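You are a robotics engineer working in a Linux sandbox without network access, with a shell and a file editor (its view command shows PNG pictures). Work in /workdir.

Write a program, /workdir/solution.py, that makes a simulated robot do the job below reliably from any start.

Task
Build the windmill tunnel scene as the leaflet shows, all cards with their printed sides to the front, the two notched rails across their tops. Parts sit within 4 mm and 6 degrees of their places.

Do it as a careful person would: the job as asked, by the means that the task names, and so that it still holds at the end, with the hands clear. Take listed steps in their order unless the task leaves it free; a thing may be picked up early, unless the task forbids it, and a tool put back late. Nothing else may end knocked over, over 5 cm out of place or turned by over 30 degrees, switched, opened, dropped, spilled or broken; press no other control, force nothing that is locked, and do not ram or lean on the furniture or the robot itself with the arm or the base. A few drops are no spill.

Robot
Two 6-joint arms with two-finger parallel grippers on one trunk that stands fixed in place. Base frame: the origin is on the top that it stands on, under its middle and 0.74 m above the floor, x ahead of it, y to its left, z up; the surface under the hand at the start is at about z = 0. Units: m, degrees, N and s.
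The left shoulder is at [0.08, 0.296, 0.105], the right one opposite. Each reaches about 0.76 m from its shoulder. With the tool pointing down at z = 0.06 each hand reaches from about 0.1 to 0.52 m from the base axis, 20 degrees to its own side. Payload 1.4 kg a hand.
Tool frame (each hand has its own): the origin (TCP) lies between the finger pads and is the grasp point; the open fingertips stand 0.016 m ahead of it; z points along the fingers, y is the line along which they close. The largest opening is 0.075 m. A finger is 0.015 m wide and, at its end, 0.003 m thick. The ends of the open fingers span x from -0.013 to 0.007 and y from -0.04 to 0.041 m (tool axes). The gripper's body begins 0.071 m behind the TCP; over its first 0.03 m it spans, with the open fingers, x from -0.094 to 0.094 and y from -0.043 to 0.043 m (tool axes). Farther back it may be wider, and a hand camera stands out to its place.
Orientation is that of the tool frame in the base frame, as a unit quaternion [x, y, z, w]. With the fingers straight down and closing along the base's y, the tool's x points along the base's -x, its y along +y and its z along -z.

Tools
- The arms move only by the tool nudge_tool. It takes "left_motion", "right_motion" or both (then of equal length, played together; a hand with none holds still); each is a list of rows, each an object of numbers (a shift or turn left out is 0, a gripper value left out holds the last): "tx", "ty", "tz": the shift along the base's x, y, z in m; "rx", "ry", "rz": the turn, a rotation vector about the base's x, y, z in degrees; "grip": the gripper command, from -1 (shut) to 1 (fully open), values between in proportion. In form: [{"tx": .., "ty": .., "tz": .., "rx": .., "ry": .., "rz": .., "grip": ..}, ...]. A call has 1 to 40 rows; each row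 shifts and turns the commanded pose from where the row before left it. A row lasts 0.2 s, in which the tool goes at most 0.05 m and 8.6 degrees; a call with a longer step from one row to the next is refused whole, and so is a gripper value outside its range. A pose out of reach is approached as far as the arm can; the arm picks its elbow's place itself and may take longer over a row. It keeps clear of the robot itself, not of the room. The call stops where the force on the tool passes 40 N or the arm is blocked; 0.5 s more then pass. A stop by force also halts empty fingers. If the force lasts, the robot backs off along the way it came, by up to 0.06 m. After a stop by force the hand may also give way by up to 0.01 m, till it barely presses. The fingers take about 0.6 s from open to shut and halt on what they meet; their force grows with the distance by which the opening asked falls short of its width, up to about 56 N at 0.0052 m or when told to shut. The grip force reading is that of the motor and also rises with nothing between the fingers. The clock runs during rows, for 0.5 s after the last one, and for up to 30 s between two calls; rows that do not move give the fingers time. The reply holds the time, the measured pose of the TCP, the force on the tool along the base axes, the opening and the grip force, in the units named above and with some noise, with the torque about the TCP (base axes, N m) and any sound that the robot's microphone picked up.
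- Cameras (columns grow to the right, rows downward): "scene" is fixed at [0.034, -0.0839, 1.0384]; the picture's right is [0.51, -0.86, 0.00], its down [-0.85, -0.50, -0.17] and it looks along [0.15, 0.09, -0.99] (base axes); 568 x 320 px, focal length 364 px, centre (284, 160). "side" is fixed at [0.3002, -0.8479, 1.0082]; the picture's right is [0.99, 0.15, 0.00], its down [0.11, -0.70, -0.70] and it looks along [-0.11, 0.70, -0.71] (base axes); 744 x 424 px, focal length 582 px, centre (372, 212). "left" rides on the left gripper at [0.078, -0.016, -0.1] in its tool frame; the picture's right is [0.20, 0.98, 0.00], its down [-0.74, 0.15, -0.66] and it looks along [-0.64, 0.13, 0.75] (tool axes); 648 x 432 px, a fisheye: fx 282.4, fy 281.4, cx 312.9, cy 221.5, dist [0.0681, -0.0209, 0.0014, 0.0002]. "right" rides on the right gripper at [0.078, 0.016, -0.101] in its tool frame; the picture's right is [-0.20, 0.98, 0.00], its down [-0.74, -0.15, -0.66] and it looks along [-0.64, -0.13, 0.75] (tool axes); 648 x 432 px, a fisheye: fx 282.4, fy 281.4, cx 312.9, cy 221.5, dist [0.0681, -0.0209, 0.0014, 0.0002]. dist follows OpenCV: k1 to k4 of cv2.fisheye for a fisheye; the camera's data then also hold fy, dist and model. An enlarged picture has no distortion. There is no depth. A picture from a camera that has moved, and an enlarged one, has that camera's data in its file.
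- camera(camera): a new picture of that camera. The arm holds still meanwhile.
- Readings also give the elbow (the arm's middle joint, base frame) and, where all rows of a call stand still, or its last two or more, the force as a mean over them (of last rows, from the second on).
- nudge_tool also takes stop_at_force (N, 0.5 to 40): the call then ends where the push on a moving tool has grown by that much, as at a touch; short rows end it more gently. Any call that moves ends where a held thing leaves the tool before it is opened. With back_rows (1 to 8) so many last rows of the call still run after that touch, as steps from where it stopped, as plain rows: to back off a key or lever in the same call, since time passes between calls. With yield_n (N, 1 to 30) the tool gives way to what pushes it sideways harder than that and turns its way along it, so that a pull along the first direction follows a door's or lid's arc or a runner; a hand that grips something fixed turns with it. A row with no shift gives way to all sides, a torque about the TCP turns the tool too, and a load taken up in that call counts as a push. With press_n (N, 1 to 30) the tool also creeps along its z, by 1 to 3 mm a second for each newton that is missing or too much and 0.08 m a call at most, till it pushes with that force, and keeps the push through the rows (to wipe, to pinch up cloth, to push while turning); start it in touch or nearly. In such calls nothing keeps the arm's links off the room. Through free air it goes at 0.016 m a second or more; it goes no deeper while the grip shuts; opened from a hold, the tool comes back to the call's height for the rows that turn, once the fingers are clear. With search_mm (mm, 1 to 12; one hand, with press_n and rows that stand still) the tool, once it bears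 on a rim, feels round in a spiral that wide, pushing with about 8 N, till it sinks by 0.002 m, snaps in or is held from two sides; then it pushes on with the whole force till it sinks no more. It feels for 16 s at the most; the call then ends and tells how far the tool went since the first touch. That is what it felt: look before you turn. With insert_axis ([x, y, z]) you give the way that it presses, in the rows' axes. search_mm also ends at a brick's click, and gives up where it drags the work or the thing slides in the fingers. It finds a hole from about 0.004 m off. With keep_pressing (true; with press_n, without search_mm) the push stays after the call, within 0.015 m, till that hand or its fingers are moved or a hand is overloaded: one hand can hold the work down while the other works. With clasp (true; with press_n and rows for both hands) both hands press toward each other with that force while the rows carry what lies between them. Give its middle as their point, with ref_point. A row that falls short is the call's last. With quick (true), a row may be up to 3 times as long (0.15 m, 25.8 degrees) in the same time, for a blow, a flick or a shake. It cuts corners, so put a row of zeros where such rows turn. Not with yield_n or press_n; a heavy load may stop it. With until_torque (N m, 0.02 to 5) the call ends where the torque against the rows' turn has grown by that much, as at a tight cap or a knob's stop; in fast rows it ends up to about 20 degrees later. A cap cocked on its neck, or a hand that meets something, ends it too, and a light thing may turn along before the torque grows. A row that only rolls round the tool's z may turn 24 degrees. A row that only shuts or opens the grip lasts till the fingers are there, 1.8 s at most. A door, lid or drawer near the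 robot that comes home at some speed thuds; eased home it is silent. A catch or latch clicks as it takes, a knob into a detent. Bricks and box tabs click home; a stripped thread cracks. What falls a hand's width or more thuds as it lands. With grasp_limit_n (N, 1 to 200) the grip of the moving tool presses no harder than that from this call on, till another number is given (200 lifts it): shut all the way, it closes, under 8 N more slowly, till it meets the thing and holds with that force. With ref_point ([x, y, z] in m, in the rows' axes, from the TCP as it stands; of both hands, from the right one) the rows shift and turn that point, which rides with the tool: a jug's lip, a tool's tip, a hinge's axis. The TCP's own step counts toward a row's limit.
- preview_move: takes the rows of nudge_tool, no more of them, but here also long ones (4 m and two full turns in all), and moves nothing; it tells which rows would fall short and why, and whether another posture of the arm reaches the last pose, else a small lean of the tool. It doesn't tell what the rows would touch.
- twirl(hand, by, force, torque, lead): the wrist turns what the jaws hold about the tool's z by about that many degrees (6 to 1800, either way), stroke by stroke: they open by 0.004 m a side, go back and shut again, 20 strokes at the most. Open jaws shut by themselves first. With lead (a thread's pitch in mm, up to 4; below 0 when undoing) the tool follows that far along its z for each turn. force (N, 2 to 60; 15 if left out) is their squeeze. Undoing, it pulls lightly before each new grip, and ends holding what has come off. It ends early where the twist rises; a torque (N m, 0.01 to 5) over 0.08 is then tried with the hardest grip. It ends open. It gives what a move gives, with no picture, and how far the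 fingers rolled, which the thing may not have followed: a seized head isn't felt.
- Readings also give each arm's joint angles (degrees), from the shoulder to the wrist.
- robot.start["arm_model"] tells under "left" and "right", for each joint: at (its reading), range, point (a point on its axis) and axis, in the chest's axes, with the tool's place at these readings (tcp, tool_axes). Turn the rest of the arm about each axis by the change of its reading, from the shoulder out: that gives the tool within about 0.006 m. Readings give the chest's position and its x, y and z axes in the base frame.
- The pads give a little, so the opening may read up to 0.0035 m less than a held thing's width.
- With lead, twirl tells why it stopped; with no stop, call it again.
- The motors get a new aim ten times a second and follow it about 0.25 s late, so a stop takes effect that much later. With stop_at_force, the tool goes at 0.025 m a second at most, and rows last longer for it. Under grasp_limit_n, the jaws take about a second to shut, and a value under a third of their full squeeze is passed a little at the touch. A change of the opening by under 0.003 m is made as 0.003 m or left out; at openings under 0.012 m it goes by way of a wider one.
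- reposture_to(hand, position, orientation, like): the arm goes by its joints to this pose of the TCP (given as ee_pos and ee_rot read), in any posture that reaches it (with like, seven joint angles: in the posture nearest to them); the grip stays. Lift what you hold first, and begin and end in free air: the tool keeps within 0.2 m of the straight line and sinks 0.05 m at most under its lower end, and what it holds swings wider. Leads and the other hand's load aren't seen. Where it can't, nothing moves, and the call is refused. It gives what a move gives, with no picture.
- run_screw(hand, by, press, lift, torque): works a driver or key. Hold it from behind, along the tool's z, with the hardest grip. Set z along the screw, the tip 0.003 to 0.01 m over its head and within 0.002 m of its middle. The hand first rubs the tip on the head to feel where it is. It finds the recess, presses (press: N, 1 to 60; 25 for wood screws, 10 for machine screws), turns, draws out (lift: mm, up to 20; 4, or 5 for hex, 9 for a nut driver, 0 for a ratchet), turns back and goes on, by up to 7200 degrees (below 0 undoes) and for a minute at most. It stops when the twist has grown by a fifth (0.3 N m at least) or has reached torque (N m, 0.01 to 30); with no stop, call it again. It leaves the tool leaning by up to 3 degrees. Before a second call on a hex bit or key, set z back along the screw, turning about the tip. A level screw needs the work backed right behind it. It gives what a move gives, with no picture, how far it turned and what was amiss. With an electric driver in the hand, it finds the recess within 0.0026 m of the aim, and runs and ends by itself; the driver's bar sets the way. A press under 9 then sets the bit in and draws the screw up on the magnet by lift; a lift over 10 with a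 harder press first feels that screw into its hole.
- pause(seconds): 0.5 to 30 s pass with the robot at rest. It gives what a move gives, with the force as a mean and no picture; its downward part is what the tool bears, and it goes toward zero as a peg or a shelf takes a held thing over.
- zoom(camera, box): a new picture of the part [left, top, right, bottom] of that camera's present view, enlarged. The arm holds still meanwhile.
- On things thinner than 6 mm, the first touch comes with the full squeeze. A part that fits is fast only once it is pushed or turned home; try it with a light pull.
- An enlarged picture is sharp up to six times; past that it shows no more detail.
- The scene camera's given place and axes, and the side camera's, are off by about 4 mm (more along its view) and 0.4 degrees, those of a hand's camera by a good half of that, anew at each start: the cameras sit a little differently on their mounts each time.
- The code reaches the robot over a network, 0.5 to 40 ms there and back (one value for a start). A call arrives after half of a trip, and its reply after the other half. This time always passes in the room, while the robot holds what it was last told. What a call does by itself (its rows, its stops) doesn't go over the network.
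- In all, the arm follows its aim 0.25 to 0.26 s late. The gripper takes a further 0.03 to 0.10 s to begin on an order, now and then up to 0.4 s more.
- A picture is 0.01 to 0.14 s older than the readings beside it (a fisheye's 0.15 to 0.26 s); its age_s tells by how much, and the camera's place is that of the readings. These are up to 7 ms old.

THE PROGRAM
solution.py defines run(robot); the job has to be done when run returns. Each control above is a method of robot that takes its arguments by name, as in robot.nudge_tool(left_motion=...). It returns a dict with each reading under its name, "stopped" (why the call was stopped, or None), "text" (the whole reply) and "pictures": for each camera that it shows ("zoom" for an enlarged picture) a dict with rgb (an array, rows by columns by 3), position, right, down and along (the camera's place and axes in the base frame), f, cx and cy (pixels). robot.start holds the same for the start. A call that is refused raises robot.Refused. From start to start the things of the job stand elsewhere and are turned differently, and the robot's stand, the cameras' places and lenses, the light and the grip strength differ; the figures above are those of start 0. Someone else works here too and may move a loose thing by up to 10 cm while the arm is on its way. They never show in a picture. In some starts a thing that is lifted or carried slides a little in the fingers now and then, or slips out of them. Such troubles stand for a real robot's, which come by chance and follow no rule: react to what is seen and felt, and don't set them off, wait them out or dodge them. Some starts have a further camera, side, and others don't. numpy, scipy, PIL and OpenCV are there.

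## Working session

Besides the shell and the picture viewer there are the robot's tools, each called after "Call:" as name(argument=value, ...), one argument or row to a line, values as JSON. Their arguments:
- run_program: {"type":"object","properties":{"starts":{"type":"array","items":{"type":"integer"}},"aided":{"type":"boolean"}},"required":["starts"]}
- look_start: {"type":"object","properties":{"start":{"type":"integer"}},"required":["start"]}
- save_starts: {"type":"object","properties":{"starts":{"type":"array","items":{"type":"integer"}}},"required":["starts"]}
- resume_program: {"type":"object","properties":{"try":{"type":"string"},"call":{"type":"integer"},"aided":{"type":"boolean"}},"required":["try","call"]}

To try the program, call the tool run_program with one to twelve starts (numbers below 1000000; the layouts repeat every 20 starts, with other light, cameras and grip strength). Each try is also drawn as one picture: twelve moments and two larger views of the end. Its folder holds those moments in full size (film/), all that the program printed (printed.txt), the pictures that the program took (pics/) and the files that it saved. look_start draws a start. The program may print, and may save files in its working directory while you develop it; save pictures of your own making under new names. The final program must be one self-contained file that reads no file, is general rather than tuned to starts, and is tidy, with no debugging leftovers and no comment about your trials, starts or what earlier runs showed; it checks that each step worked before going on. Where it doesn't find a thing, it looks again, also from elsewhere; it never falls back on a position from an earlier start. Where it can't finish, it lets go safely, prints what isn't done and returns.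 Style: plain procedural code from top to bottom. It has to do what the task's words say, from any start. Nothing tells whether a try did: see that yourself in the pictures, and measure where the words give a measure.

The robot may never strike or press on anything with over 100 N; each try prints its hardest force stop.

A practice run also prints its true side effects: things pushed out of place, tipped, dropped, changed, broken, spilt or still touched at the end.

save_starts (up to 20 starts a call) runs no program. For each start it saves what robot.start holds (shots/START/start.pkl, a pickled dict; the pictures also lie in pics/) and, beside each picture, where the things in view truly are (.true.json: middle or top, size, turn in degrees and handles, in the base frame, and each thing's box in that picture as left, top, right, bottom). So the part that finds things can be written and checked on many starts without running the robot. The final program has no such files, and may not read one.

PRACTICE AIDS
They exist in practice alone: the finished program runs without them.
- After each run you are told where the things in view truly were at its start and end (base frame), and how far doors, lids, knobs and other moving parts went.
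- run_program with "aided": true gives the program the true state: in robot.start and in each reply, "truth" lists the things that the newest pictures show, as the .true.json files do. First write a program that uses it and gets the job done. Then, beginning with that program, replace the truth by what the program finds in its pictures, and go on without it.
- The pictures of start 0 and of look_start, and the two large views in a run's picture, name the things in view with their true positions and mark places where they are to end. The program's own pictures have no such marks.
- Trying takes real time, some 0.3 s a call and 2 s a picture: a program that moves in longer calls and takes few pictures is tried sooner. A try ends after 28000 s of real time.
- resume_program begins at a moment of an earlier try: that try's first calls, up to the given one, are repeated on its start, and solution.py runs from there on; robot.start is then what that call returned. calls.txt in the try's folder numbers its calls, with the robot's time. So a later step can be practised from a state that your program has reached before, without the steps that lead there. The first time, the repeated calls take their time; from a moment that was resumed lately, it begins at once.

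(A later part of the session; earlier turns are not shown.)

```bash
cd /workdir && cat src/d_fit.py src/e_move.py
```

```text
# ---------------------------------------------------------------- pictures and shape fitting

# Colours as (log red/green, log green/blue), with their spreads.
COLOURS = dict(blue=((-0.45, -0.42), (0.28, 0.25)), red=((1.05, 0.22), (0.22, 0.16)),
               green=((-0.35, 0.72), (0.25, 0.28)), yellow=((0.28, 1.30), (0.14, 0.36)),
               pink=((0.50, -0.02), (0.22, 0.15)), cream=((0.17, 0.33), (0.08, 0.12)),
               white=((0.10, 0.20), (0.09, 0.14)), brown=((0.47, 0.33), (0.14, 0.13)))


def make_view(picture):
    rgb = cv2.GaussianBlur(picture["rgb"].astype(np.float32), (0, 0), 0.8)
    r, g, b = cv2.split(np.log(rgb + 6))
    return dict(T=frame([picture["right"], picture["down"], picture["along"]], picture["position"]),
                f=picture["f"], centre=np.array([picture["cx"], picture["cy"]]) - 0.5, rgb=picture["rgb"],
                size=np.array(rgb.shape[1::-1]), tone=cv2.merge([(r + g + b) / 3, r - g, g - b]), maps={})


def project(view, points):
    c = (points - view["T"][:3, 3]) @ view["T"][:3, :3]
    return view["centre"] + view["f"] * c[..., :2] / np.maximum(c[..., 2:], 0.01)


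def within(view, uv, border=3):
    return ((uv > border) & (uv < view["size"] - 1 - border)).all(axis=-1)


def sample(image, uv):
    flat = uv.reshape(-1, uv.shape[-2], 2).astype(np.float32)
    return cv2.remap(image, flat, None, cv2.INTER_LINEAR, borderMode=cv2.BORDER_REPLICATE).reshape(
        uv.shape[:-1] + image.shape[2:])


def likeness(view, colour):
    """A picture, 0 to 1, of how well each pixel has that colour."""
    if colour not in view["maps"]:
        middle, spread = COLOURS[colour]
        off = (view["tone"][..., 1:] - np.float32(middle)) / np.float32(spread)
        view["maps"][colour] = 1 / (1 + ((off ** 2).sum(axis=-1) / 2.5) ** 2)
    return view["maps"][colour]


def edge_maps(view, blur):
    """Eight pictures of the sharp edges, by their direction, each spread out by blur pixels."""
    if ("edges", blur) not in view["maps"]:
        gx, gy = [cv2.Sobel(view["tone"], cv2.CV_32F, i, 1 - i, scale=1 / 8) for i in (1, 0)]
        xx, yy, xy = (gx * gx).sum(axis=-1), (gy * gy).sum(axis=-1), (gx * gy).sum(axis=-1)
        strength = (xx + yy) / (xx + yy + 0.04 ** 2)
        twice = np.arctan2(2 * xy, xx - yy)
        disc = cv2.getStructuringElement(cv2.MORPH_ELLIPSE, (blur | 1, blur | 1))
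        maps = [cv2.GaussianBlur(cv2.dilate(strength * np.maximum(np.cos(twice - k * np.pi / 4), 0) ** 2, disc),
                                 (0, 0), blur / 2) for k in range(8)]
        view["maps"]["edges", blur] = np.array([m - 0.7 * cv2.blur(m, (12 * blur + 1,) * 2) for m in maps])
    return view["maps"]["edges", blur]


def solid(T, corners, grow=0.0):
    """The planes of a convex piece that can hide other things."""
    planes = ConvexHull(moved(T, corners)).equations
    planes[:, 3] -= grow
    return planes


def solid_of(item, grow=0.0):
    return solid(item["T"], box_corners(item["shape"]["low"], item["shape"]["high"]), grow)


def hidden(eye, points, solids):
    blocked = np.zeros(len(points), bool)
    for planes in solids:
        start, slope = planes[:, :3] @ eye + planes[:, 3], (points - eye) @ planes[:, :3].T
        t = -start / np.where(slope == 0, 1e-12, slope)
        enter, leave = np.where(slope < 0, t, 0).max(axis=1), np.where(slope >= 0, t, 1).min(axis=1)
        blocked |= np.maximum(enter, 0) < np.minimum(leave, 1) - 1e-6
    return blocked


def visible_pieces(view, items, solids):
    """The edge pieces of these things that the picture should show."""
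    eye, found = view["T"][:3, 3], []
    own = [solid_of(item, 0.3 * MM) for item in items]
    for i, item in enumerate(items):
        rows, R = item["shape"]["pieces"], item["T"][:3, :3]
        p, half, n1, n2 = moved(item["T"], rows[:, :3]), rows[:, 3:6] @ R.T, rows[:, 6:9] @ R.T, rows[:, 9:12] @ R.T
        lip, ray = rows[:, 12] == LIP, unit(eye - p)
        f1, f2 = (n1 * ray).sum(axis=1), (n2 * ray).sum(axis=1)
        ends = project(view, np.stack([p - half, p + half]))
        normal = unit((ends[1] - ends[0]) @ [[0, 1], [-1, 0]])
        outward = np.where(lip[:, None], -n2, n1 + n2)
        facing = np.sign(((project(view, p + 0.1 * MM * outward) - project(view, p)) * normal).sum(axis=1))
        crease = ~lip & (np.minimum(f1, f2) > 0)
        use = np.where(lip, (f1 > 0.3) & (f2 > -f1) & (f2 < 0.02), np.maximum(f1, f2) > 0)
        use &= within(view, ends).all(axis=0) & (np.linalg.norm(ends[1] - ends[0], axis=1) > 3)
        # Where a face is seen edge on, its two edges merge; keep the outer one.
        use &= ~crease | (np.minimum(f1, f2) > 0.04) & (abs((n1 * n2).sum(axis=1)) < 0.9)
        for end in (-0.7, 0.7):
            use[use] = ~hidden(eye, (p + end * half + 0.6 * MM * ray)[use], solids + own[:i] + own[i + 1:])
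        weight = np.where(crease, 0.5, 1.0)
        found.append(np.c_[rows[:, :6], facing, lip, crease, weight, np.full(len(p), i)][use])
    rows = np.vstack(found)
    return dict(middle=rows[:, :3], half=rows[:, 3:6], facing=rows[:, 6], lip=rows[:, 7] > 0, crease=rows[:, 8] > 0,
                weight=rows[:, 9], owner=rows[:, 10].astype(int))


def freedom(F, shifts, turns, members):
    """Lets the things numbered in members move together, by these spreads along and about F's axes."""
    return dict(F=F, spread=np.r_[np.ones(3) * shifts, np.ones(3) * turns], members=list(members))


def displacement(free, z):
    return free["F"] @ screw(z * free["spread"]) @ inv(free["F"])


def poses_at(items, freedoms, z):
    poses = np.array([item["T"] for item in items])
    for free, part in zip(freedoms, z.reshape(-1, 6)):
        poses[free["members"]] = displacement(free, part) @ poses[free["members"]]
    return poses


def placed(poses, owner, points):
    return np.einsum("nij,nj->ni", poses[owner, :3, :3], points) + poses[owner, :3, 3]


def pixel_rates(view, freedoms, owner, points):
    """How each point moves in the picture with each freedom: (points, 2, freedoms)."""
    rates = []
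    for free in freedoms:
        axes, arm = free["F"][:3, :3].T, points - free["F"][:3, 3]
        motion = np.concatenate([axes[:, None] + 0 * arm, np.cross(axes[:, None], arm)])
        rates.append(motion * free["spread"][:, None, None] * np.isin(owner, free["members"])[:, None])
    return ((project(view, points + 1e-3 * np.concatenate(rates)) - project(view, points)) * 1e3).transpose(1, 2, 0)


def find_edges(view, items, pieces, poses, reach):
    """Looks across each piece for edges: their strength at each offset in pixels, from -reach to reach."""
    owner = pieces["owner"]
    p = placed(poses, owner, pieces["middle"])
    uv = project(view, p)
    along = project(view, placed(poses, owner, pieces["middle"] + pieces["half"])) - uv
    normal = unit(along @ [[0, 1], [-1, 0]]) * pieces["facing"][:, None]
    across = np.arange(-reach - 3, reach + 4)
    grid = (uv[:, None, None] + np.linspace(-0.7, 0.7, 7)[:, None, None] * along[:, None, None]
            + across[:, None] * normal[:, None, None])
    tone = sample(view["tone"], grid).mean(axis=1)
    slope = (tone[:, 4:-2] - tone[:, 2:-4]) / 2
    strength = np.linalg.norm(slope, axis=-1)
    strength[pieces["lip"]] = np.maximum(slope[pieces["lip"], :, 0], 0)
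    for i, item in enumerate(items):
        mine = (owner == i) & ~pieces["lip"] & ~pieces["crease"]
        if item["shape"]["colour"] and mine.any():
            like = sample(likeness(view, item["shape"]["colour"]), grid[mine]).mean(axis=1)
            inner, outer = np.maximum(like[:, :-6], like[:, 1:-5]), like[:, 6:]
            strength[mine] *= np.clip(0.6 + inner - outer, 0.2, 1)
    return p, normal, strength * within(view, uv)[:, None]


def refine(view, items, freedoms, pieces, z, widths):
    """Pulls the pieces onto the nearest edges, ever more strictly. Gives z, each piece's match, z's covariance."""
    for width in widths:
        reach = int(2.5 * width + 2)
        p, normal, strength = find_edges(view, items, pieces, poses_at(items, freedoms, z), reach)
        rates = np.einsum("ni,nik->nk", normal, pixel_rates(view, freedoms, pieces["owner"], p))
        left, middle, right = strength[:, :-2], strength[:, 1:-1], strength[:, 2:]
        peak = (middle > left) & (middle >= right)
        offset = np.arange(1 - reach, reach) + peak * 0.5 * (left - right) / np.minimum(left + right - 2 * middle, -1e-9)
        sure = peak * middle ** 2 / (middle ** 2 + 0.015 ** 2)
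        step = np.zeros_like(z)
        for _ in range(3):
            near = sure * np.exp(-0.5 * ((offset - (rates @ step)[:, None]) / width) ** 2)
            vote = near * np.sqrt(middle)
            aim = (vote * offset).sum(axis=1) / (vote.sum(axis=1) + 1e-12)
            weight = near.max(axis=1) * pieces["weight"] / (0.5 * width + 0.3) ** 2
            normal_matrix = rates.T @ (rates * weight[:, None]) + np.eye(len(z))
            step = np.linalg.solve(normal_matrix, rates.T @ (weight * aim) - z)
        z = z + step
    return z, near.max(axis=1), inv(normal_matrix)


def rough_starts(view, items, freedoms, pieces, solids, count):
    """Tries many displacements on blurred edge and colour pictures; gives the best distinct ones."""
    rng, poses = np.random.default_rng(0), np.array([item["T"] for item in items])
    pick = rng.permutation(len(pieces["owner"]))[:220]
    owner = pieces["owner"][pick]
    points = placed(poses, owner, pieces["middle"][pick])
    along = project(view, placed(poses, owner, (pieces["middle"] + pieces["half"])[pick])) - project(view, points)
    layer = np.round(np.arctan2(along[:, 0], -along[:, 1]) * 8 / np.pi).astype(int) % 8
    weight, colours = pieces["weight"][pick], []
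    own = [solid_of(item) for item in items]
    for i, item in enumerate(items):
        probes = moved(item["T"], item["shape"]["probes"])
        probes = probes[within(view, project(view, probes)) & ~hidden(view["T"][:3, 3], probes, solids + own[:i] + own[i + 1:])]
        if len(probes):
            points, owner = np.vstack([points, probes]), np.r_[owner, [i] * len(probes)]
            layer, weight = np.r_[layer, [8 + len(colours)] * len(probes)], np.r_[weight, [0.7] * len(probes)]
            colours.append(likeness(view, item["shape"]["colour"]))
    uv = project(view, points).astype(np.float32)
    rates = pixel_rates(view, freedoms, owner, points).reshape(2 * len(uv), -1).astype(np.float32)
    metric = rates.T @ rates / len(uv)
    # Only the directions that move the picture are searched.
    size, directions = np.linalg.eigh(metric)
    directions, size = directions[:, size > 1], np.sqrt(size[size > 1])
    if not len(size):
        return [np.zeros(len(metric))]
    z = rng.standard_normal((6000 if size.max() > 12 else 1500, len(size))) * 1.15
    for blur in (9, 5, 3):
        maps = np.concatenate([edge_maps(view, blur)] + [cv2.GaussianBlur(c, (0, 0), blur / 2)[None] for c in colours])
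        for _ in range(2):
            at = uv + ((z @ directions.T).astype(np.float32) @ rates.T).reshape(len(z), -1, 2)
            at = np.clip(at + 0.5, 0, view["size"] - 1).astype(np.int32)
            score = maps[layer, at[..., 1], at[..., 0]] @ weight - 0.3 * (z ** 2).sum(axis=1)
            best = []
            for _ in range(6 * count):
                best.append(z[score.argmax()])
                score[np.linalg.norm((z - best[-1]) * size, axis=1) < blur] = -np.inf
            best = np.array(best)
            z = np.repeat(best, 40, axis=0)
            z = np.vstack([best, z + rng.standard_normal(z.shape) * np.minimum(0.6 * blur / size, 0.6)])
    return list(best[:count] @ directions.T)


def fit(view, items, freedoms, solids=(), starts=5):
    """Fits the things to the picture. Gives their poses, how well each matches (0 to 1) and each freedom's move."""
    solids, z = list(solids), np.zeros(6 * len(freedoms))
    pieces = visible_pieces(view, items, solids)
    if len(pieces["owner"]) > 5:
        tries = [refine(view, items, freedoms, pieces, start, (4, 2.5, 1.5, 1))
                 for start in [z] + (rough_starts(view, items, freedoms, pieces, solids, starts) if starts else [])]
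        z = max(tries, key=lambda t: t[1] @ pieces["weight"] - 0.3 * t[0] @ t[0])[0]
        pieces = visible_pieces(view, [dict(item, T=T) for item, T in zip(items, poses_at(items, freedoms, z))], solids)
    match, covariance = np.zeros(len(pieces["owner"])), np.eye(len(z))
    if len(match) > 5:
        z, match, covariance = refine(view, items, freedoms, pieces, z, (2, 1.3, 1, 1))
    seen = np.bincount(pieces["owner"], pieces["weight"], len(items))
    good = np.bincount(pieces["owner"], pieces["weight"] * match, len(items))
    return dict(poses=poses_at(items, freedoms, z), match=good / (seen + 1), seen=seen, z=z, covariance=covariance,
                moves=[displacement(free, part) for free, part in zip(freedoms, z.reshape(-1, 6))],
                pieces=pieces, piece_match=match)


# ---------------------------------------------------------------- readings and moves

FULL = 75 * MM
STICTION = np.array([0.17, 0.55, 0.25, 0.1, 0.22, 0.15]) * DEG      # how far a joint stays behind its command


class Trouble(Exception):
    """A step did not work out."""


def jacobian(arm, q, point):
    """How a point that rides with the tool, and the tool's turn, change with each joint: 6 x 6."""
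    links = link_poses(arm, q)
    axes = np.array([T[:3, :3] @ a for T, a in zip(links, arm["axis"])])
    pivots = np.array([moved(T, p) for T, p in zip(links, arm["point"])])
    return np.vstack([np.cross(axes, point - pivots).T, axes.T])


def take_readings(cell, reply):
    """The joint angles are coarsely rounded; the tool's place, which is read more finely, sharpens them."""
    cell["reply"] = reply
    for side, arm in cell["arms"].items():
        q = np.radians(reply[side + "_joint angles"])[JOINTS]
        place = forward(arm, q)[:3, 3]
        J = jacobian(arm, q, place)[:3]
        arm["read"] = q + J.T @ np.linalg.solve(J @ J.T + 0.2 ** 2 * np.eye(3), reply[side + "_ee_pos"] - place)
        arm["opening"] = reply[side + "_gripper_width"]
        if arm["held"]:
            arm["held"]["T"] = tool_of(arm) @ arm["in_hand"]


def other_arm(cell, arm):
    return cell["arms"][OTHER[arm["side"]]]


def tool_of(arm):
    """Where the tool is believed to be."""
    return forward(arm, arm["read"] + arm["error"])


def joints_for(arm, T):
    """The readings at which the tool would be at T."""
    return inverse(arm, T) - arm["error"]


def rows_through(poses):
    steps = np.c_[np.diff(poses[:, :3, 3], axis=0), rotvec(poses[1:] @ inv(poses[:-1])) / DEG]
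    return [dict(zip(("tx", "ty", "tz", "rx", "ry", "rz"), step)) for step in steps.tolist()]


def play(cell, arm, path, opening=None, pace=1.0):
    """Commands the joints through these angles, in as many rows as the pace needs."""
    rows, q = [], arm["command"]
    for goal in np.clip(path, arm["limits"][:, 0] + 0.2 * DEG, arm["limits"][:, 1] - 0.2 * DEG):
        probe = forward(arm, np.linspace(q, goal, 9))
        need = max(np.linalg.norm(np.diff(probe[:, :3, 3], axis=0), axis=1).max() / 0.032,
                   np.linalg.norm(rotvec(inv(probe[:-1]) @ probe[1:]), axis=1).max() / (7 * DEG),
                   abs(goal - q).max() / 8 / (8 * DEG))
        rows += rows_through(forward(arm, np.linspace(q, goal, max(1, int(np.ceil(8 * need / pace))) + 1)))
        arm["trend"], q = np.clip(arm["trend"] + (goal - q) / STICTION, -1, 1), goal
    if opening is not None:
        rows[0]["grip"] = float(np.clip(2 * opening / FULL - 1, -1, 1))
    arm["command"] = q
    for i in range(0, len(rows), 40):
        reply = cell["robot"].nudge_tool(**{arm["side"] + "_motion": rows[i:i + 40]})
        take_readings(cell, reply)
        if reply["stopped"] or "out of reach" in reply["text"]:
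            note("cut short:", reply["stopped"], [l for l in reply["text"].split("\n") if "reach" in l])
            arm["command"] = arm["read"].copy()
            return False
    return True


def allowed(cell, arm, q):
    """Whether the robot, which keeps a wide berth of its own body, would go to these readings."""
    rows = rows_through(forward(arm, np.vstack([np.linspace(arm["command"], np.r_[q[0], RAISED[1:5], q[5]], 12)[:-1],
                                                np.linspace(np.r_[q[0], RAISED[1:5], q[5]], q, 16)])))
    return "last pose" not in cell["robot"].preview_move(**{arm["side"] + "_motion": rows})["text"]


def set_grip(cell, arm, opening):
    for _ in range(3):
        play(cell, arm, [arm["command"]] * 3, opening)
        if opening == 0 or abs(arm["opening"] - opening) < 4 * MM:
            break


def miss_at(A, B, points):
    """How far the points of a tool at A are, at worst, from where they would be at B."""
    return np.linalg.norm(moved(A, points) - moved(B, points), axis=-1).max()


def correct(cell, arm, aim):
    """One short move that makes up for what the readings lack of the aim, and for the joints' stiction."""
    lack = joints_for(arm, aim) - arm["read"]
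    if np.isnan(lack).any():
        raise Trouble("out of the %s arm's reach" % arm["side"])
    slackness = np.clip(abs(lack) / (0.25 * DEG), 0, 1) * (np.sign(lack) - arm["trend"]) * STICTION
    return play(cell, arm, [arm["command"] + lack + 0.8 * slackness], pace=0.4)


def steer(cell, arm, goal, points, tolerance=1 * MM, weights=(1, 1, 1), step=4 * MM, rounds=8):
    """Creeps along the straight line to the goal. The miss at the points is weighed along the tool's axes."""
    start = tool_of(arm)
    n = max(1, int(np.ceil(miss_at(start, goal, points) / step)))
    for i in range(1, n + rounds + 1):
        off = moved(inv(goal) @ tool_of(arm), points) - points
        miss = np.linalg.norm(off * weights, axis=1).max()
        TRACE.append(off.mean(axis=0))
        if miss < tolerance or not correct(cell, arm, between(start, goal, min(1, i / n))):
            break
    trace("steer", n)
    return miss


def press_down(cell, arm, start, goal, point, step=2.5 * MM, push=11 * MM):
    """Lowers the tool's point from start to goal and gives up where it meets something. Gives the height that remains."""
    height, behind = lambda T: moved(T, point)[2] - moved(goal, point)[2], 0.0
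    for _ in range(int(height(start) / step) + 12):
        before = height(tool_of(arm))
        TRACE.append(moved(inv(goal) @ tool_of(arm), point) - point)
        if before < 0.5 * MM or behind > push:
            break
        asked = min(step, before + 0.5 * MM)
        aim = between(goal, start, np.clip((before - asked) / height(start), 0, 1))
        if not correct(cell, arm, shift(z=before - asked - height(aim)) @ aim):
            break
        behind = max(0.0, behind + asked - 1.4 * (before - height(tool_of(arm))))
    trace("press", behind)
    return height(tool_of(arm))


# ---------------------------------------------------------------- clearance and paths

def lattice(low, high, step):
    axes = [np.linspace(a, b, int(np.ceil((b - a) / step)) + 1) for a, b in zip(low, high)]
    grid = np.stack(np.meshgrid(*axes, indexing="ij"), axis=-1).reshape(-1, 3)
    return grid[((grid == low) | (grid == high)).any(axis=1)]


def hand_balls(arm, opening):
    """Balls (x, y, z, radius) that cover the hand, in the tool frame."""
    balls = [(x, s * (opening / 2 + thick), TIP - d, 0) for d, thick, far in FINGER for s in (-1, 1)
             for x in np.linspace(far, 7 * MM, 2 + int((7 * MM - far) / 0.016))]
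    balls += [(*p, 0.006) for p in lattice((-0.094, -0.041, -0.091), (0.001, 0.041, -0.079), 0.021)]
    balls += [(-0.044, 0, z, 0.036) for z in (-0.115, -0.14, -0.17, -0.2)] + [(-0.087, 0, -0.11, 0.02)]
    eye = arm["eye"][:3, 3]
    balls += [(*(eye + (0.008, 0, -0.009)), 0.021)] + [(x, eye[1], -0.117, 0.009) for x in np.arange(0, 0.07, 0.016)]
    return np.array(balls)


def limb_balls(arm, q, links):
    """Balls along the upper arm (link 1) and the forearm (link 2)."""
    poses, balls = link_poses(arm, q), []
    for i in links:
        line = np.linspace(arm["point"][i], arm["point"][i + 1], 7)
        balls.append(np.concatenate([moved(poses[i], line), np.full(q.shape[:-1] + (7, 1), 0.045)], axis=-1))
    return np.concatenate(balls, axis=-2)


def box_distance(T, low, high, points):
    d = abs((points - T[:3, 3]) @ T[:3, :3] - (low + high) / 2) - (high - low) / 2
    return np.sqrt((np.maximum(d, 0) ** 2).sum(axis=-1)) + np.minimum(d.max(axis=-1), 0)


def body_of(arm):
    """Convex pieces (pose, corners) that cover the arm and its hand; the hand's come first."""
    T, links, eye = tool_of(arm), link_poses(arm, arm["read"] + arm["error"]), arm["eye"][:3, 3]
    return ([(T, corners) for corners in hand_hulls(arm["opening"])]
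            + [(T, box_corners((-0.095, -0.04, -0.28), (-0.005, 0.04, -0.09))),
               (T, box_corners(eye - (0.09, 0.018, 0.028), eye + (0.028, 0.018, 0.012)))]
            + [(links[i], box_corners(arm["point"][i] - 0.045, arm["point"][i + 1] + 0.045)) for i in (1, 2)])


def obstacles(cell, arm, skip=()):
    """Boxes (pose, low corner, high corner) to keep away from: the room, the things and the other hand."""
    boxes = list(cell["room"])
    held = arm["held"]["name"] if arm["held"] else None
    boxes += [(t["T"], t["shape"]["low"], t["shape"]["high"]) for name, t in cell["things"].items()
              if name not in skip and name != held]
    return boxes + [(T, c.min(axis=0), c.max(axis=0)) for T, c in body_of(other_arm(cell, arm))]


def clearance(cell, arm, q, opening, load=None, skip=(), floor=0.0):
    """For each row of readings q, the least gap of arm and load (its points in the tool frame) to anything."""
    q = np.atleast_2d(np.nan_to_num(q)) + arm["error"]
    T, balls = forward(arm, q), hand_balls(arm, opening)
    if load is not None:
        balls = np.vstack([balls, np.c_[load, np.zeros(len(load))]])
    hand, fore = moved(T, balls[:, :3]), limb_balls(arm, q, [2])
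    points, radius = np.concatenate([hand, fore[..., :3]], axis=1), np.r_[balls[:, 3], fore[0, :, 3]]
    gap = np.minimum((points[..., 2] - radius).min(axis=1) - floor, 0.06)
    for pose, low, high in obstacles(cell, arm, skip):
        near = (box_distance(pose, low, high, points[:, ::9]) - radius[::9]).min(axis=1) < gap + 0.08
        if near.any():
            gap[near] = np.minimum(gap[near], (box_distance(pose, low, high, points[near]) - radius).min(axis=1))
    own = np.concatenate([limb_balls(arm, q, [1])[:, :5], np.tile([*arm["point"][0][:2], 0.04, 0.05], (len(q), 1, 1))], axis=1)
    apart = np.linalg.norm(hand[:, ::2, None] - own[:, None, :, :3], axis=-1) - own[:, None, :, 3] - balls[::2, 3, None]
    apart = apart.min(axis=(1, 2))
    # The robot's own check often forbids the last 25 mm to its body, so they count as a very small gap.
    return np.minimum(gap, np.maximum(apart - 25 * MM, np.minimum(apart, 2 * MM + apart / 10)))


def load_of(arm):
    """Points over the held thing, in the tool frame."""
    if not arm["held"]:
        return None
    shape = arm["held"]["shape"]
    return moved(arm["in_hand"], lattice(shape["low"], shape["high"], 0.017))


def leaning(arm, T, pivot, margin=3 * DEG):
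    """Readings for pose T, leaned outward about the pivot as little as the joints need; or None."""
    out = unit((T[:3, 3] - arm["point"][0]) * (1, 1, 0))
    q = joints_for(arm, turn(np.cross(out, Z), np.arange(0, 70, 1.5) * DEG, pivot) @ T)
    good = slack(arm, q) > margin
    return q[good.argmax()] if good.any() else None


def ways_up(cell, arm, q, opening, load, margin):
    """Short free paths from q, mostly upward; each is a list of readings."""
    T = forward(arm, q + arm["error"])
    low = moved(T, np.vstack([[0, 0, TIP]] + ([] if load is None else [load.mean(axis=0)])))[-1]
    if load is not None:
        low[2] = moved(T, load)[:, 2].min()
    inward, across = unit((arm["point"][0] - low) * (1, 1, 0)), unit(T[:3, 1] * (1, 1, 0))
    back = unit(-T[:3, 2] * (1, 1, 0))
    ways, here = [[q]], clearance(cell, arm, q, opening, load)[0]
    for drift in (0 * Z, 0.25 * across, -0.25 * across, 0.7 * inward, across, -across, back, 3 * back):
        way = [q]
        for s in np.arange(1, 11) * 0.02:
            d = unit(Z + drift) * s
            step = leaning(arm, shift(*d) @ T, low + d, min(3 * DEG, slack(arm, q)))
            if step is None or abs(step - way[-1]).max() > 25 * DEG:
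                break
            way.append(step)
        if len(way) > 1:
            half = np.array([(np.add(a, b) / 2, b) for a, b in zip(way, way[1:])]).reshape(-1, 6)
            gaps = clearance(cell, arm, half, opening, load).reshape(-1, 2).min(axis=1)
            free = np.r_[gaps > min(margin, here - 1.5 * MM), False].argmin()
            ways += [way[:n + 1] for n in range(1, free + 1) if n % 2 or n == free]
    return ways


def find_path(cell, arm, start, goal, opening, load=None, margin=14 * MM):
    """Readings from start to goal: up, across in a straight line of the joints, and down; or None."""
    cost = lambda a, b: np.linalg.norm((a - b) * (1, 1, 1, 0.5, 0.4, 0.2))
    length = lambda way: sum(cost(a, b) for a, b in zip(way, way[1:]))

    def free(a, b, gap):
        n = 2 + int(cost(a, b) / (1.6 * DEG))
        line = np.linspace(a, b, n)
        return all(clearance(cell, arm, part, opening, load).min() > gap for part in (line[n // 2:][::7], line[::4], line))

    if free(start, goal, margin):
        return [goal]
    ups, downs = [ways_up(cell, arm, q, opening, load, 0.7 * margin) for q in (start, goal)]
    for gap in (margin, 0.6 * margin):
        ends = [[w for w, c in zip(ways, clearance(cell, arm, [w[-1] for w in ways], opening, load)) if c > gap]
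                for ways in (ups, downs)]
        pairs = sorted(((u, d) for u in ends[0] for d in ends[1]),
                       key=lambda p: 0.5 * (length(p[0]) + length(p[1])) + cost(p[0][-1], p[1][-1]))
        for u, d in pairs[:60] + pairs[60::9]:
            if free(u[-1], d[-1], gap):
                return u[1:] + [u[-1]] + d[::-1]
        for u, d in pairs[::max(1, len(pairs) // 12)]:
            for azimuth in (u[-1][0], (u[-1][0] + d[-1][0]) / 2, d[-1][0]):
                via = np.r_[azimuth, RAISED[1:5], (u[-1][5] + d[-1][5]) / 2]
                if free(u[-1], via, gap) and free(via, d[-1], gap):
                    return u[1:] + [u[-1], via] + d[::-1]
    return None


def travel(cell, arm, goal, opening=None):
    """Goes to these readings along a free path."""
    for _ in range(3):
        wide = arm["opening"] if opening is None else max(opening, arm["opening"])
        path = find_path(cell, arm, arm["read"], goal, wide, load_of(arm))
        if path is None:
            raise Trouble("no free path for the %s arm" % arm["side"])
        if play(cell, arm, path + [goal], opening, 0.7 if arm["held"] else 1.0):
            return
    raise Trouble("the %s arm is blocked" % arm["side"])


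OTHER = dict(left="right", right="left")
RAISED = np.array([0, -15, 85, 70, 90, 0]) * DEG                    # hand high, drawn in, pointing ahead and down
PARKED = RAISED + np.array([-65, 0, 0, 0, 0, 0]) * DEG              # the same, swung out to the arm's own side




def make_cell(robot):
    start = robot.start
    cell = dict(robot=robot, things={}, arms={side: make_arm(start, side) for side in OTHER},
                room=[(np.eye(4), np.array([-0.2, -0.05, 0]), np.array([0.05, 0.05, 0.8]))])
    for side, arm in cell["arms"].items():
        picture = start["pictures"][side]
        eye = frame([picture["right"], picture["down"], picture["along"]], picture["position"])
        mount = inv(forward(arm, arm["command"])) @ eye
        arm.update(mount=mount, eye=mount, lens=picture, error=np.zeros(6), held=None,
                   trend=np.zeros(6), sights=[])
    take_readings(cell, start)
    return cell


# ---------------------------------------------------------------- taking pictures

def hand_picture(cell, arm, points):
    """An enlarged hand camera picture round these points, placed where the camera is believed to be."""
    lens = arm["lens"]
    c = moved(inv(tool_of(arm) @ arm["eye"]), points)
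    flat = np.clip(c[:, :2] / np.maximum(c[:, 2:], 0.02), -0.95, 0.95)
    middle, half = (flat.min(axis=0) + flat.max(axis=0)) / 2, np.maximum(np.ptp(flat, axis=0) / 2, 0.22)
    radius = np.linalg.norm(corners := np.array([middle - half, middle + half]), axis=1, keepdims=True) + 1e-9
    angle = np.arctan(radius)
    bent = angle * (1 + sum(k * angle ** (2 * i + 2) for i, k in enumerate(lens["dist"])))
    uv = np.clip(corners / radius * bent * (lens["f"], lens["fy"]) + (lens["cx"], lens["cy"]), 0, lens["rgb"].shape[1::-1])
    reply = cell["robot"].zoom(camera=arm["side"], box=uv.ravel().round(1).tolist())
    view = make_view(reply["pictures"]["zoom"])
    view["T"] = tool_of(arm) @ arm["eye"]
    log(cell, "hand", reply, side=arm["side"], box=uv)
    return view


def fixed_picture(cell, camera, points):
    """An enlarged picture of a fixed camera round these points, or None if it doesn't look there."""
    whole = cell["views"][camera]
    uv = np.clip(project(whole, np.asarray(points)), 0, whole["size"])
    low, high = uv.min(axis=0), uv.max(axis=0)
    if (high - low).min() < 12:
        return None
    reply = cell["robot"].zoom(camera=camera, box=np.r_[low, high].round(1).tolist())
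    log(cell, camera, reply)
    return make_view(reply["pictures"]["zoom"])
```

```bash
cd /workdir && cat src/g_look.py src/h_task.py
```

```text
# ---------------------------------------------------------------- looking with a hand camera

def corners_of(item):
    return moved(item["T"], box_corners(item["shape"]["low"], item["shape"]["high"]))


def riders_of(cell, holder):
    return [t for t in cell["things"].values() if t["on"] == holder["name"]]


def move_with_riders(cell, holder, T):
    D = T @ inv(holder["T"])
    for item in [holder] + riders_of(cell, holder):
        item["T"] = D @ item["T"]


def screens(cell, arm, but):
    """The solids that may hide something from the arm's camera."""
    names, pieces = [t["name"] for t in but], body_of(arm)[:-4] + body_of(other_arm(cell, arm))
    return ([solid(T, corners, 1.5 * MM) for T, corners in pieces]
            + [solid_of(t, 1 * MM) for t in cell["things"].values() if t["name"] not in names])


def play_of(item, index):
    """How a part can move in its seat."""
    if item["kind"] == "title":
        return freedom(item["T"], np.array([0.3, 1, 0.1]) * MM, np.array([0.05, 2.5, 0.3]) * DEG, [index])
    if item["kind"] == "card":
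        return freedom(item["T"], np.array([0.2, 0.6, 0.1]) * MM, np.array([0.05, 1.3, 0.1]) * DEG, [index])
    return freedom(item["T"], np.array([1.5, 1, 1]) * MM, 0.4 * DEG, [index])


def match_group(cell, arm, view, group):
    """Fits a thing, and the things after it that stand in it, to the view. Gives the fit, or None if it is poor."""
    D = level(group[0]["T"]) @ inv(group[0]["T"])
    items, solids = [dict(t, T=D @ t["T"]) for t in group], screens(cell, arm, group)

    def freedoms(doubt):
        spin = 0.0 if group[0]["kind"] == "light" else doubt / 0.12
        return [play_of(t, i) for i, t in enumerate(items) if i] + [
            freedom(items[0]["T"], (doubt, doubt, 2 * MM), (0.5 * DEG, 0.5 * DEG, spin), range(len(items)))]

    found = fit(view, items, freedoms(group[0]["doubt"]), solids)
    if len(items) > 1:
        items = [dict(t, T=found["moves"][-1] @ t["T"]) for t in items]
        for i in range(1, len(items)):
            others = [solid_of(dict(t, T=T)) for j, (t, T) in enumerate(zip(items, found["poses"])) if j != i]
            items[i]["T"] = fit(view, [items[i]], [play_of(items[i], 0)], solids + others, 3)["poses"][0]
        found = fit(view, items, freedoms(1 * MM), solids, 0)
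    quality = found["match"] @ found["seen"] / (found["seen"].sum() + 2)
    debug_fit(view, found, group[0]["name"], quality)
    return found if quality > 0.4 else None


def fit_group(cell, arm, view, holder):
    """Renews the poses of a thing and of all that stands in it from the view. Gives whether they are there."""
    group = [holder] + riders_of(cell, holder)
    found = match_group(cell, arm, view, group)
    if found:
        for item, T, match, seen in zip(group, found["poses"], found["match"], found["seen"]):
            item.update(T=T, match=match, seen=seen, doubt=2.5 * MM)
    return bool(found)


def slid_to(arm, in_hand):
    """The held part's pose in the hand, changed only by what it can slide between the pads."""
    pads = shift(z=TIP / 2)
    D = inv(pads) @ in_hand @ inv(arm["in_hand"]) @ pads
    return pads @ screw(np.r_[D[:3, 3] * (1, 0, 1), rotvec(D) * (0, 1, 0)]) @ inv(pads) @ arm["in_hand"]


def fit_held(cell, arm, view):
    """Measures how the held part sits in the fingers, with the hand's own camera. Gives whether it is there.

    This camera sees a card almost edge on, so the card counts as having slid only where that is plain."""
    item, tool = arm["held"], tool_of(arm)
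    solids, slide = screens(cell, arm, [item]), (1.5 if item["kind"] == "light" else 0.3) * MM

    def fitted(slide, starts):
        free = freedom(tool @ shift(z=TIP / 2), (slide, 0.8 * MM, slide), (0.3 * DEG, slide / 0.13, 0.3 * DEG), [0])
        return fit(view, [dict(item, T=tool @ arm["as_taken"])], [free], solids, starts)

    found = fitted(slide, 3)
    if found["match"][0] < 0.65 and (slid := fitted(7 * MM, 8))["match"][0] > found["match"][0] + 0.15:
        note("  slid %.2f -> %.2f" % (found["match"][0], slid["match"][0]))
        found, arm["as_taken"] = slid, inv(tool) @ slid["poses"][0]
    debug_fit(view, found, "held " + item["name"], found["match"][0])
    if found["match"][0] < 0.4:
        return False
    item["T"], arm["in_hand"] = found["poses"][0], inv(tool) @ found["poses"][0]
    return True


def postures_facing(cell, arm, target, near, far, tilt):
    """Safe postures in which the arm's camera has the target in the clear part of its view."""
    rng, n = np.random.default_rng(0), 6000
    T = (turn(Z, rng.uniform(0, 2 * np.pi, n)) @ turn(Y, np.pi + rng.uniform(-1, 0.8, n) * tilt)
         @ turn(X, rng.uniform(-0.75, 0.75, n) * tilt))
    ahead = arm["eye"][:3, 3] + rng.uniform(near, far, (n, 1)) * unit(np.array([-0.33, 0, 1]))
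    T[:, :3, 3] = target - np.einsum("nij,nj->ni", T[:, :3, :3], ahead)
    q = joints_for(arm, T)
    q = q[(slack(arm, q) > 4 * DEG) & (q[:, 2] > 45 * DEG)][:400]
    return q[clearance(cell, arm, q, arm["opening"]) > 0.035] if len(q) else q


def go_watch(cell, watcher, item):
    """Takes the free arm to where its camera sees as much as it can of the part's face. Gives whether it went."""
    points = moved(item["T"], lattice(item["shape"]["low"], item["shape"]["high"], 0.035))
    q = postures_facing(cell, watcher, points.mean(axis=0), 0.24, 0.42, 65 * DEG)
    if not len(q):
        return False
    eyes, solids = (forward(watcher, q + watcher["error"]) @ watcher["eye"])[:, :3, 3], screens(cell, watcher, [item])[7:]
    facing = abs(unit(eyes - points.mean(axis=0)) @ item["T"][:3, np.argmin(item["shape"]["high"])])
    seen = np.array([1 - hidden(eye, points, solids).mean() for eye in eyes])
    score = seen * (0.3 + np.minimum(facing, 0.75)) - 0.04 * np.linalg.norm(q - RAISED, axis=1)
    for i in np.argsort(-score)[:5]:
        path = find_path(cell, watcher, watcher["read"], q[i], watcher["opening"], margin=0.025)
        note("  watch seen %.2f facing %.2f" % (seen[i], facing[i]), q[i] / DEG, path is not None)
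        if path and play(cell, watcher, path + [q[i]]):
            return True
    return False


def watch(cell, watcher, item, holder, free):
    """The part's pose as the free arm's camera sees it beside the holder, or None where it isn't plain."""
    view = hand_picture(cell, watcher, np.vstack([corners_of(holder), corners_of(item)]))
    found = match_group(cell, watcher, view, [dict(holder, doubt=4 * MM)] + [t for t in riders_of(cell, holder) if t is not item])
    if not found:
        return None
    D = found["poses"][0] @ inv(holder["T"])
    found = fit(view, [dict(item, T=D @ item["T"])], [dict(free, F=D @ free["F"])], screens(cell, watcher, [item]), 8)
    debug_fit(view, found, "watch " + item["name"], found["match"][0])
    return inv(D) @ found["poses"][0] if found["match"][0] > 0.5 and found["seen"][0] > 8 else None


# ---------------------------------------------------------------- calibration
# The joints' readings and the cameras' mounts are off by several degrees and millimetres. Pictures of the
# base from several postures of both arms tell by how much.

def solve_calibration(cell, guess):
    """Adjusts the base's pose, the joints' offsets and the camera mounts to the sights. Gives the worst misfit."""
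    arms = list(cell["arms"].values())
    spread = np.r_[6 * MM, 6 * MM, 2 * DEG, np.tile([1.2 * DEG] * 4 + [2.5 * DEG] * 2 + [2.5 * MM] * 3 + [0.3 * DEG] * 3, 2)]

    def misfits(z):
        x = z * spread
        base, rows = guess @ on_table(*x[:3]), []
        for arm, own in zip(arms, x[3:].reshape(2, 12)):
            if arm["sights"]:
                q, seen = map(np.array, zip(*arm["sights"]))
                D = inv(base) @ forward(arm, q + own[:6]) @ arm["mount"] @ screw(own[6:]) @ seen
                rows.append(np.c_[D[:, :3, 3] / (0.9 * MM), rotvec(D) / (0.25 * DEG)])
        return np.vstack(rows)

    z = least_squares(lambda z: np.r_[misfits(z).ravel(), z], np.zeros(len(spread)), loss="soft_l1", f_scale=2).x
    x = z * spread
    for arm, own in zip(arms, x[3:].reshape(2, 12)):
        arm.update(error=own[:6], eye=arm["mount"] @ screw(own[6:]))
    cell["things"]["base"]["T"] = guess @ on_table(*x[:3])
    return abs(misfits(z)).max()


def lookouts(cell, arm, target, count):
    """Postures that have the target in view and differ from each other as much as they can."""
    q = postures_facing(cell, arm, target, 0.22, 0.28, 40 * DEG)
    if not len(q):
        return []
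    chosen = [q[abs(q[:, 5]).argmin()]]
    while len(chosen) < min(count, len(q)):
        apart = np.linalg.norm((q[:, None] - chosen) * (1, 1, 1, 1, 1, 0.6), axis=-1).min(axis=1)
        chosen.append(q[apart.argmax()])
    return chosen[:1] + sorted(chosen[1:], key=lambda q: q[5])


def calibrate(cell):
    base = cell["things"]["base"]
    guess = base["T"]
    for arm in cell["arms"].values():
        arm["sights"] = []
    for arm in cell["arms"].values():
        for q in lookouts(cell, arm, moved(base["T"], BASE_TOP * Z), 6):
            travel(cell, arm, q, 0)
            view = hand_picture(cell, arm, moved(base["T"], box_corners((-0.13, -0.1, 0.02), (0.13, 0.1, 0.02))))
            wide = 1 / (1 + len(arm["sights"]))
            free = [freedom(base["T"], np.array([6, 6, 0]) * MM * wide, (0, 0, 2 * DEG * wide), [0]),
                    freedom(tool_of(arm), 7 * MM * wide, 2.6 * DEG * wide ** 0.7, [0])]
            found = fit(view, [base], free, screens(cell, arm, [base]), 8)
            debug_fit(view, found, "calibrate", found["match"][0])
            if found["match"][0] > 0.55:
                arm["sights"].append((arm["read"], inv(view["T"]) @ found["poses"][0]))
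                misfit = solve_calibration(cell, guess)
        travel(cell, arm, PARKED)
        note(arm["side"], len(arm["sights"]), "misfit %.1f" % misfit, arm["error"] / DEG, (inv(arm["mount"]) @ arm["eye"])[:3, 3] / MM, base["T"][:2, 3] / MM)
    base["doubt"] = 2.5 * MM


# ---------------------------------------------------------------- grasps and seats
# A seat is the name of a base or rack, or None for the table, with a pose in that thing's frame.

# For each kind: the opening to come and go with, and how far the part is lifted to be out of its seat.
OPENING = dict(card=14 * MM, title=8 * MM, rail=26 * MM, light=52 * MM)
LIFT = dict(card=20 * MM, title=20 * MM, rail=19 * MM, light=14 * MM)


def grasps_of(kind):
    """Tool poses in the part's frame, and what each costs."""
    if kind == "card":
        spots = [(shift(0, y * MM, CARD_H - 18 * MM) @ turn(X, tilt * DEG) @ turn(Z, side * np.pi / 2),
                  (y / 45) ** 2 + (tilt / 40) ** 2 + 0.5 * min(max(0, side * tilt) / 20, 1.5) ** 2)
                 for y in range(-30, 31, 15) for tilt in range(-45, 46, 5) for side in (-1, 1)]
    elif kind == "title":
        spots = [(shift(0, y * MM, TITLE_H - 9 * MM) @ turn(X, tilt * DEG) @ turn(Z, side * np.pi / 2), (y / 40) ** 2)
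                 for y in (-27, -18, -9, 0, 9, 18, 27) for tilt in range(-56, 57, 4) for side in (-1, 1)
                 if abs(tilt) < 35 or y * tilt < 0 and abs(y) > 20]
    elif kind == "rail":
        spots = [(shift(x * MM, 0, RAIL_H - 10 * MM + 7 * MM * abs(np.sin(tilt * DEG))) @ turn(Y, tilt * DEG) @ turn(Z, side),
                  (x / 30) ** 2 + (tilt / 30) ** 2)
                 for x in (-22, 0, 22) for tilt in range(-40, 41, 5) for side in (0, np.pi)]
    else:
        spots = [(shift(z=BASE_TOP - RECESS_FLOOR + 1.5 * MM + 7 * MM * abs(np.sin(tilt * DEG))) @ turn(Z, yaw * DEG) @ turn(Y, tilt * DEG),
                  (tilt / 20) ** 2) for yaw in range(0, 360, 20) for tilt in range(-30, 31, 10)]
    return np.array([T @ turn(Y, np.pi) @ shift(z=-TIP) for T, _ in spots]), np.array([cost for _, cost in spots])


def pose_of(cell, seat):
    return cell["things"][seat[0]]["T"] @ seat[1] if seat[0] else seat[1]


def seat_of(cell, item):
    """Where the part stands, with the lean that it has in its slot taken out."""
    if not item["on"]:
        return None, item["T"]
    local = inv(cell["things"][item["on"]]["T"]) @ item["T"]
    return item["on"], level(local, local[2, 3])


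def ways_of(kind, seat):
    """The ways into or out of a seat: the part's lowest and highest pose in the seat's frame, and a cost.

    A card may lean as far as its slot allows, which extends the arm's reach. The title card's slot lies so
    close to the cards and rails that the hand may have to lean away and let the card slide home by itself."""
    up = shift(z=LIFT[kind])
    ways = [(np.eye(4), up, 0.0)]
    if kind == "card":
        ways += [(turn(Y, s * 1.2 * DEG), up @ turn(Y, s * 4 * DEG), 0.6) for s in (-1, 1)]
    if kind == "title" and seat[0] == "base":
        ways += [(shift(z=short * MM) @ turn(Y, -lean * DEG), up @ turn(Y, -lean * DEG), lean / 12)
                 for lean, short in ((4, 8), (7, 10.5), (10, 11.5))]
    return ways


def merits(cell, arm, item, seat, grasps):
    """For each way and grasp, how comfortably the arm can take the part from this seat or set it there."""
    kind, rows = item["kind"], []
    skip = [item["name"]] + (ORDER if kind == "rail" and seat[0] else [seat[0]] if kind in ("light", "title") else [])
    for *ends, cost in ways_of(kind, seat):
        low, high = [joints_for(arm, pose_of(cell, seat) @ end @ grasps) for end in ends]
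        room = np.minimum(slack(arm, low), slack(arm, high))
        room = np.minimum(room, np.nan_to_num(np.minimum(low, high)[:, 2]) - 24 * DEG)
        merit, good = np.full(len(grasps), -np.inf), room > 1 * DEG
        if good.any():
            gap = clearance(cell, arm, low[good], OPENING[kind], skip=skip, floor=-5 * MM)
            merit[good] = np.where(gap > 1 * MM, -5 * DEG / (room[good] + 1 * DEG) - 8 * MM / (abs(gap) + 1 * MM), -np.inf)
        rows.append(merit - cost)
    return np.array(rows)


def places_of(cell, name):
    """Where the part belongs on the base; a list, as some parts may be turned."""
    if name == "light":
        return [("base", shift(RECESS_X, 0, RECESS_FLOOR) @ turn(Z, yaw * DEG)) for yaw in range(0, 360, 20)]
    if name.startswith("rail"):
        taken = [np.sign(seat_of(cell, t)[1][1, 3]) for t in cell["things"].values()
                 if t["kind"] == "rail" and t["on"] and t["name"] != name]
        return [("base", shift(-11 * MM, side * RAIL_Y, RAIL_SEAT) @ turn(Z, yaw))
                for side in (-1, 1) for yaw in (0, np.pi) if side not in taken]
    return [("base", shift(SLOT_X[name], 0, BASE_FLOOR))]


def stations(cell, item):
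    """Free slots, or free spots on the table, where the part can be put down to be taken anew."""
    others = [t for t in cell["things"].values() if t is not item]
    if item["kind"] in ("card", "title"):
        seats = [(t["name"], shift(x, 0, t["shape"]["floor"]) @ turn(Z, yaw)) for t in others if t["kind"] in ("base", "rack")
                 for x in t["shape"][item["kind"] + " slots"] for yaw in (0, np.pi)]
        return [s for s in seats if all(np.linalg.norm(pose_of(cell, s)[:3, 3] - t["T"][:3, 3]) > 8 * MM
                                        for t in others if t["on"])]
    seats = [(None, on_table(x, y, yaw * DEG)) for x in (0.15, 0.2, 0.25, 0.3) for y in np.arange(-0.15, 0.31, 0.075)
             for yaw in (range(0, 360, 45) if item["kind"] == "rail" else [0])]
    outline = lattice(item["shape"]["low"], item["shape"]["high"], 0.017)
    return [s for s in seats if all(box_distance(t["T"], t["shape"]["low"], t["shape"]["high"], moved(s[1], outline)).min() > 0.025
                                    for t in others)]


def next_move(cell, item, places):
    """The arm, grasp and seat with which the part's best route to one of its places begins.

    If no single grasp serves well both where it is and where it belongs, the route leads over stations."""
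    arms, (grasps, cost) = list(cell["arms"].values()), grasps_of(item["kind"])
    rated = lambda seats: np.array([[merits(cell, arm, item, seat, grasps).max(axis=0) - cost / 2 for arm in arms]
                                    for seat in seats])
    source, seats = rated([seat_of(cell, item)])[0], list(places)
    table, onward = rated(seats), np.zeros(len(seats))
    if (source + table).max() < -4.5 and (free := stations(cell, item)):
        seats, table, onward = seats + free, np.vstack([table, rated(free)]), np.r_[onward, [-np.inf] * len(free)]
        for _ in range(2):
            best = (table + onward[:, None, None]).max(axis=0)
            onward = np.maximum(onward, (table + best).max(axis=(1, 2)) - 1)
    total = source + table + onward[:, None, None]
    while np.isfinite(total.max()):
        s, a, g = np.unravel_index(total.argmax(), total.shape)
        arm, grasp = arms[a], grasps[g]
        note("==", item["name"], arm["side"], "merit %.1f %.1f" % (total.max(), onward[s]), seats[s][0], seats[s][1][:2, 3] / MM, grasp[:3, 2], moved(grasp, TIP * Z) / MM)
        if not permitted(cell, arm, item, seat_of(cell, item), grasp):
            total[:, a, g] = -np.inf
        elif not permitted(cell, arm, item, seats[s], grasp):
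            total[s, a, g] = -np.inf
        else:
            return arm, grasp, seats[s], s < len(places)
    raise Trouble("no grasp for the %s" % item["name"])


def best_way(cell, arm, item, seat, grasp):
    """The part's lowest and highest pose in the seat's frame for this grasp."""
    merit = merits(cell, arm, item, seat, grasp[None])[:, 0]
    return ways_of(item["kind"], seat)[merit.argmax()][:2]


def permitted(cell, arm, item, seat, grasp):
    """Whether the robot would let the hand go to this seat and rise from it."""
    low, high = [pose_of(cell, seat) @ end @ grasp for end in best_way(cell, arm, item, seat, grasp)]
    over = leaning(arm, shift(z=0.03) @ high, moved(high, TIP * Z) + 0.03 * Z)
    return over is not None and all(allowed(cell, arm, q) for q in (joints_for(arm, low), joints_for(arm, high), over))
```

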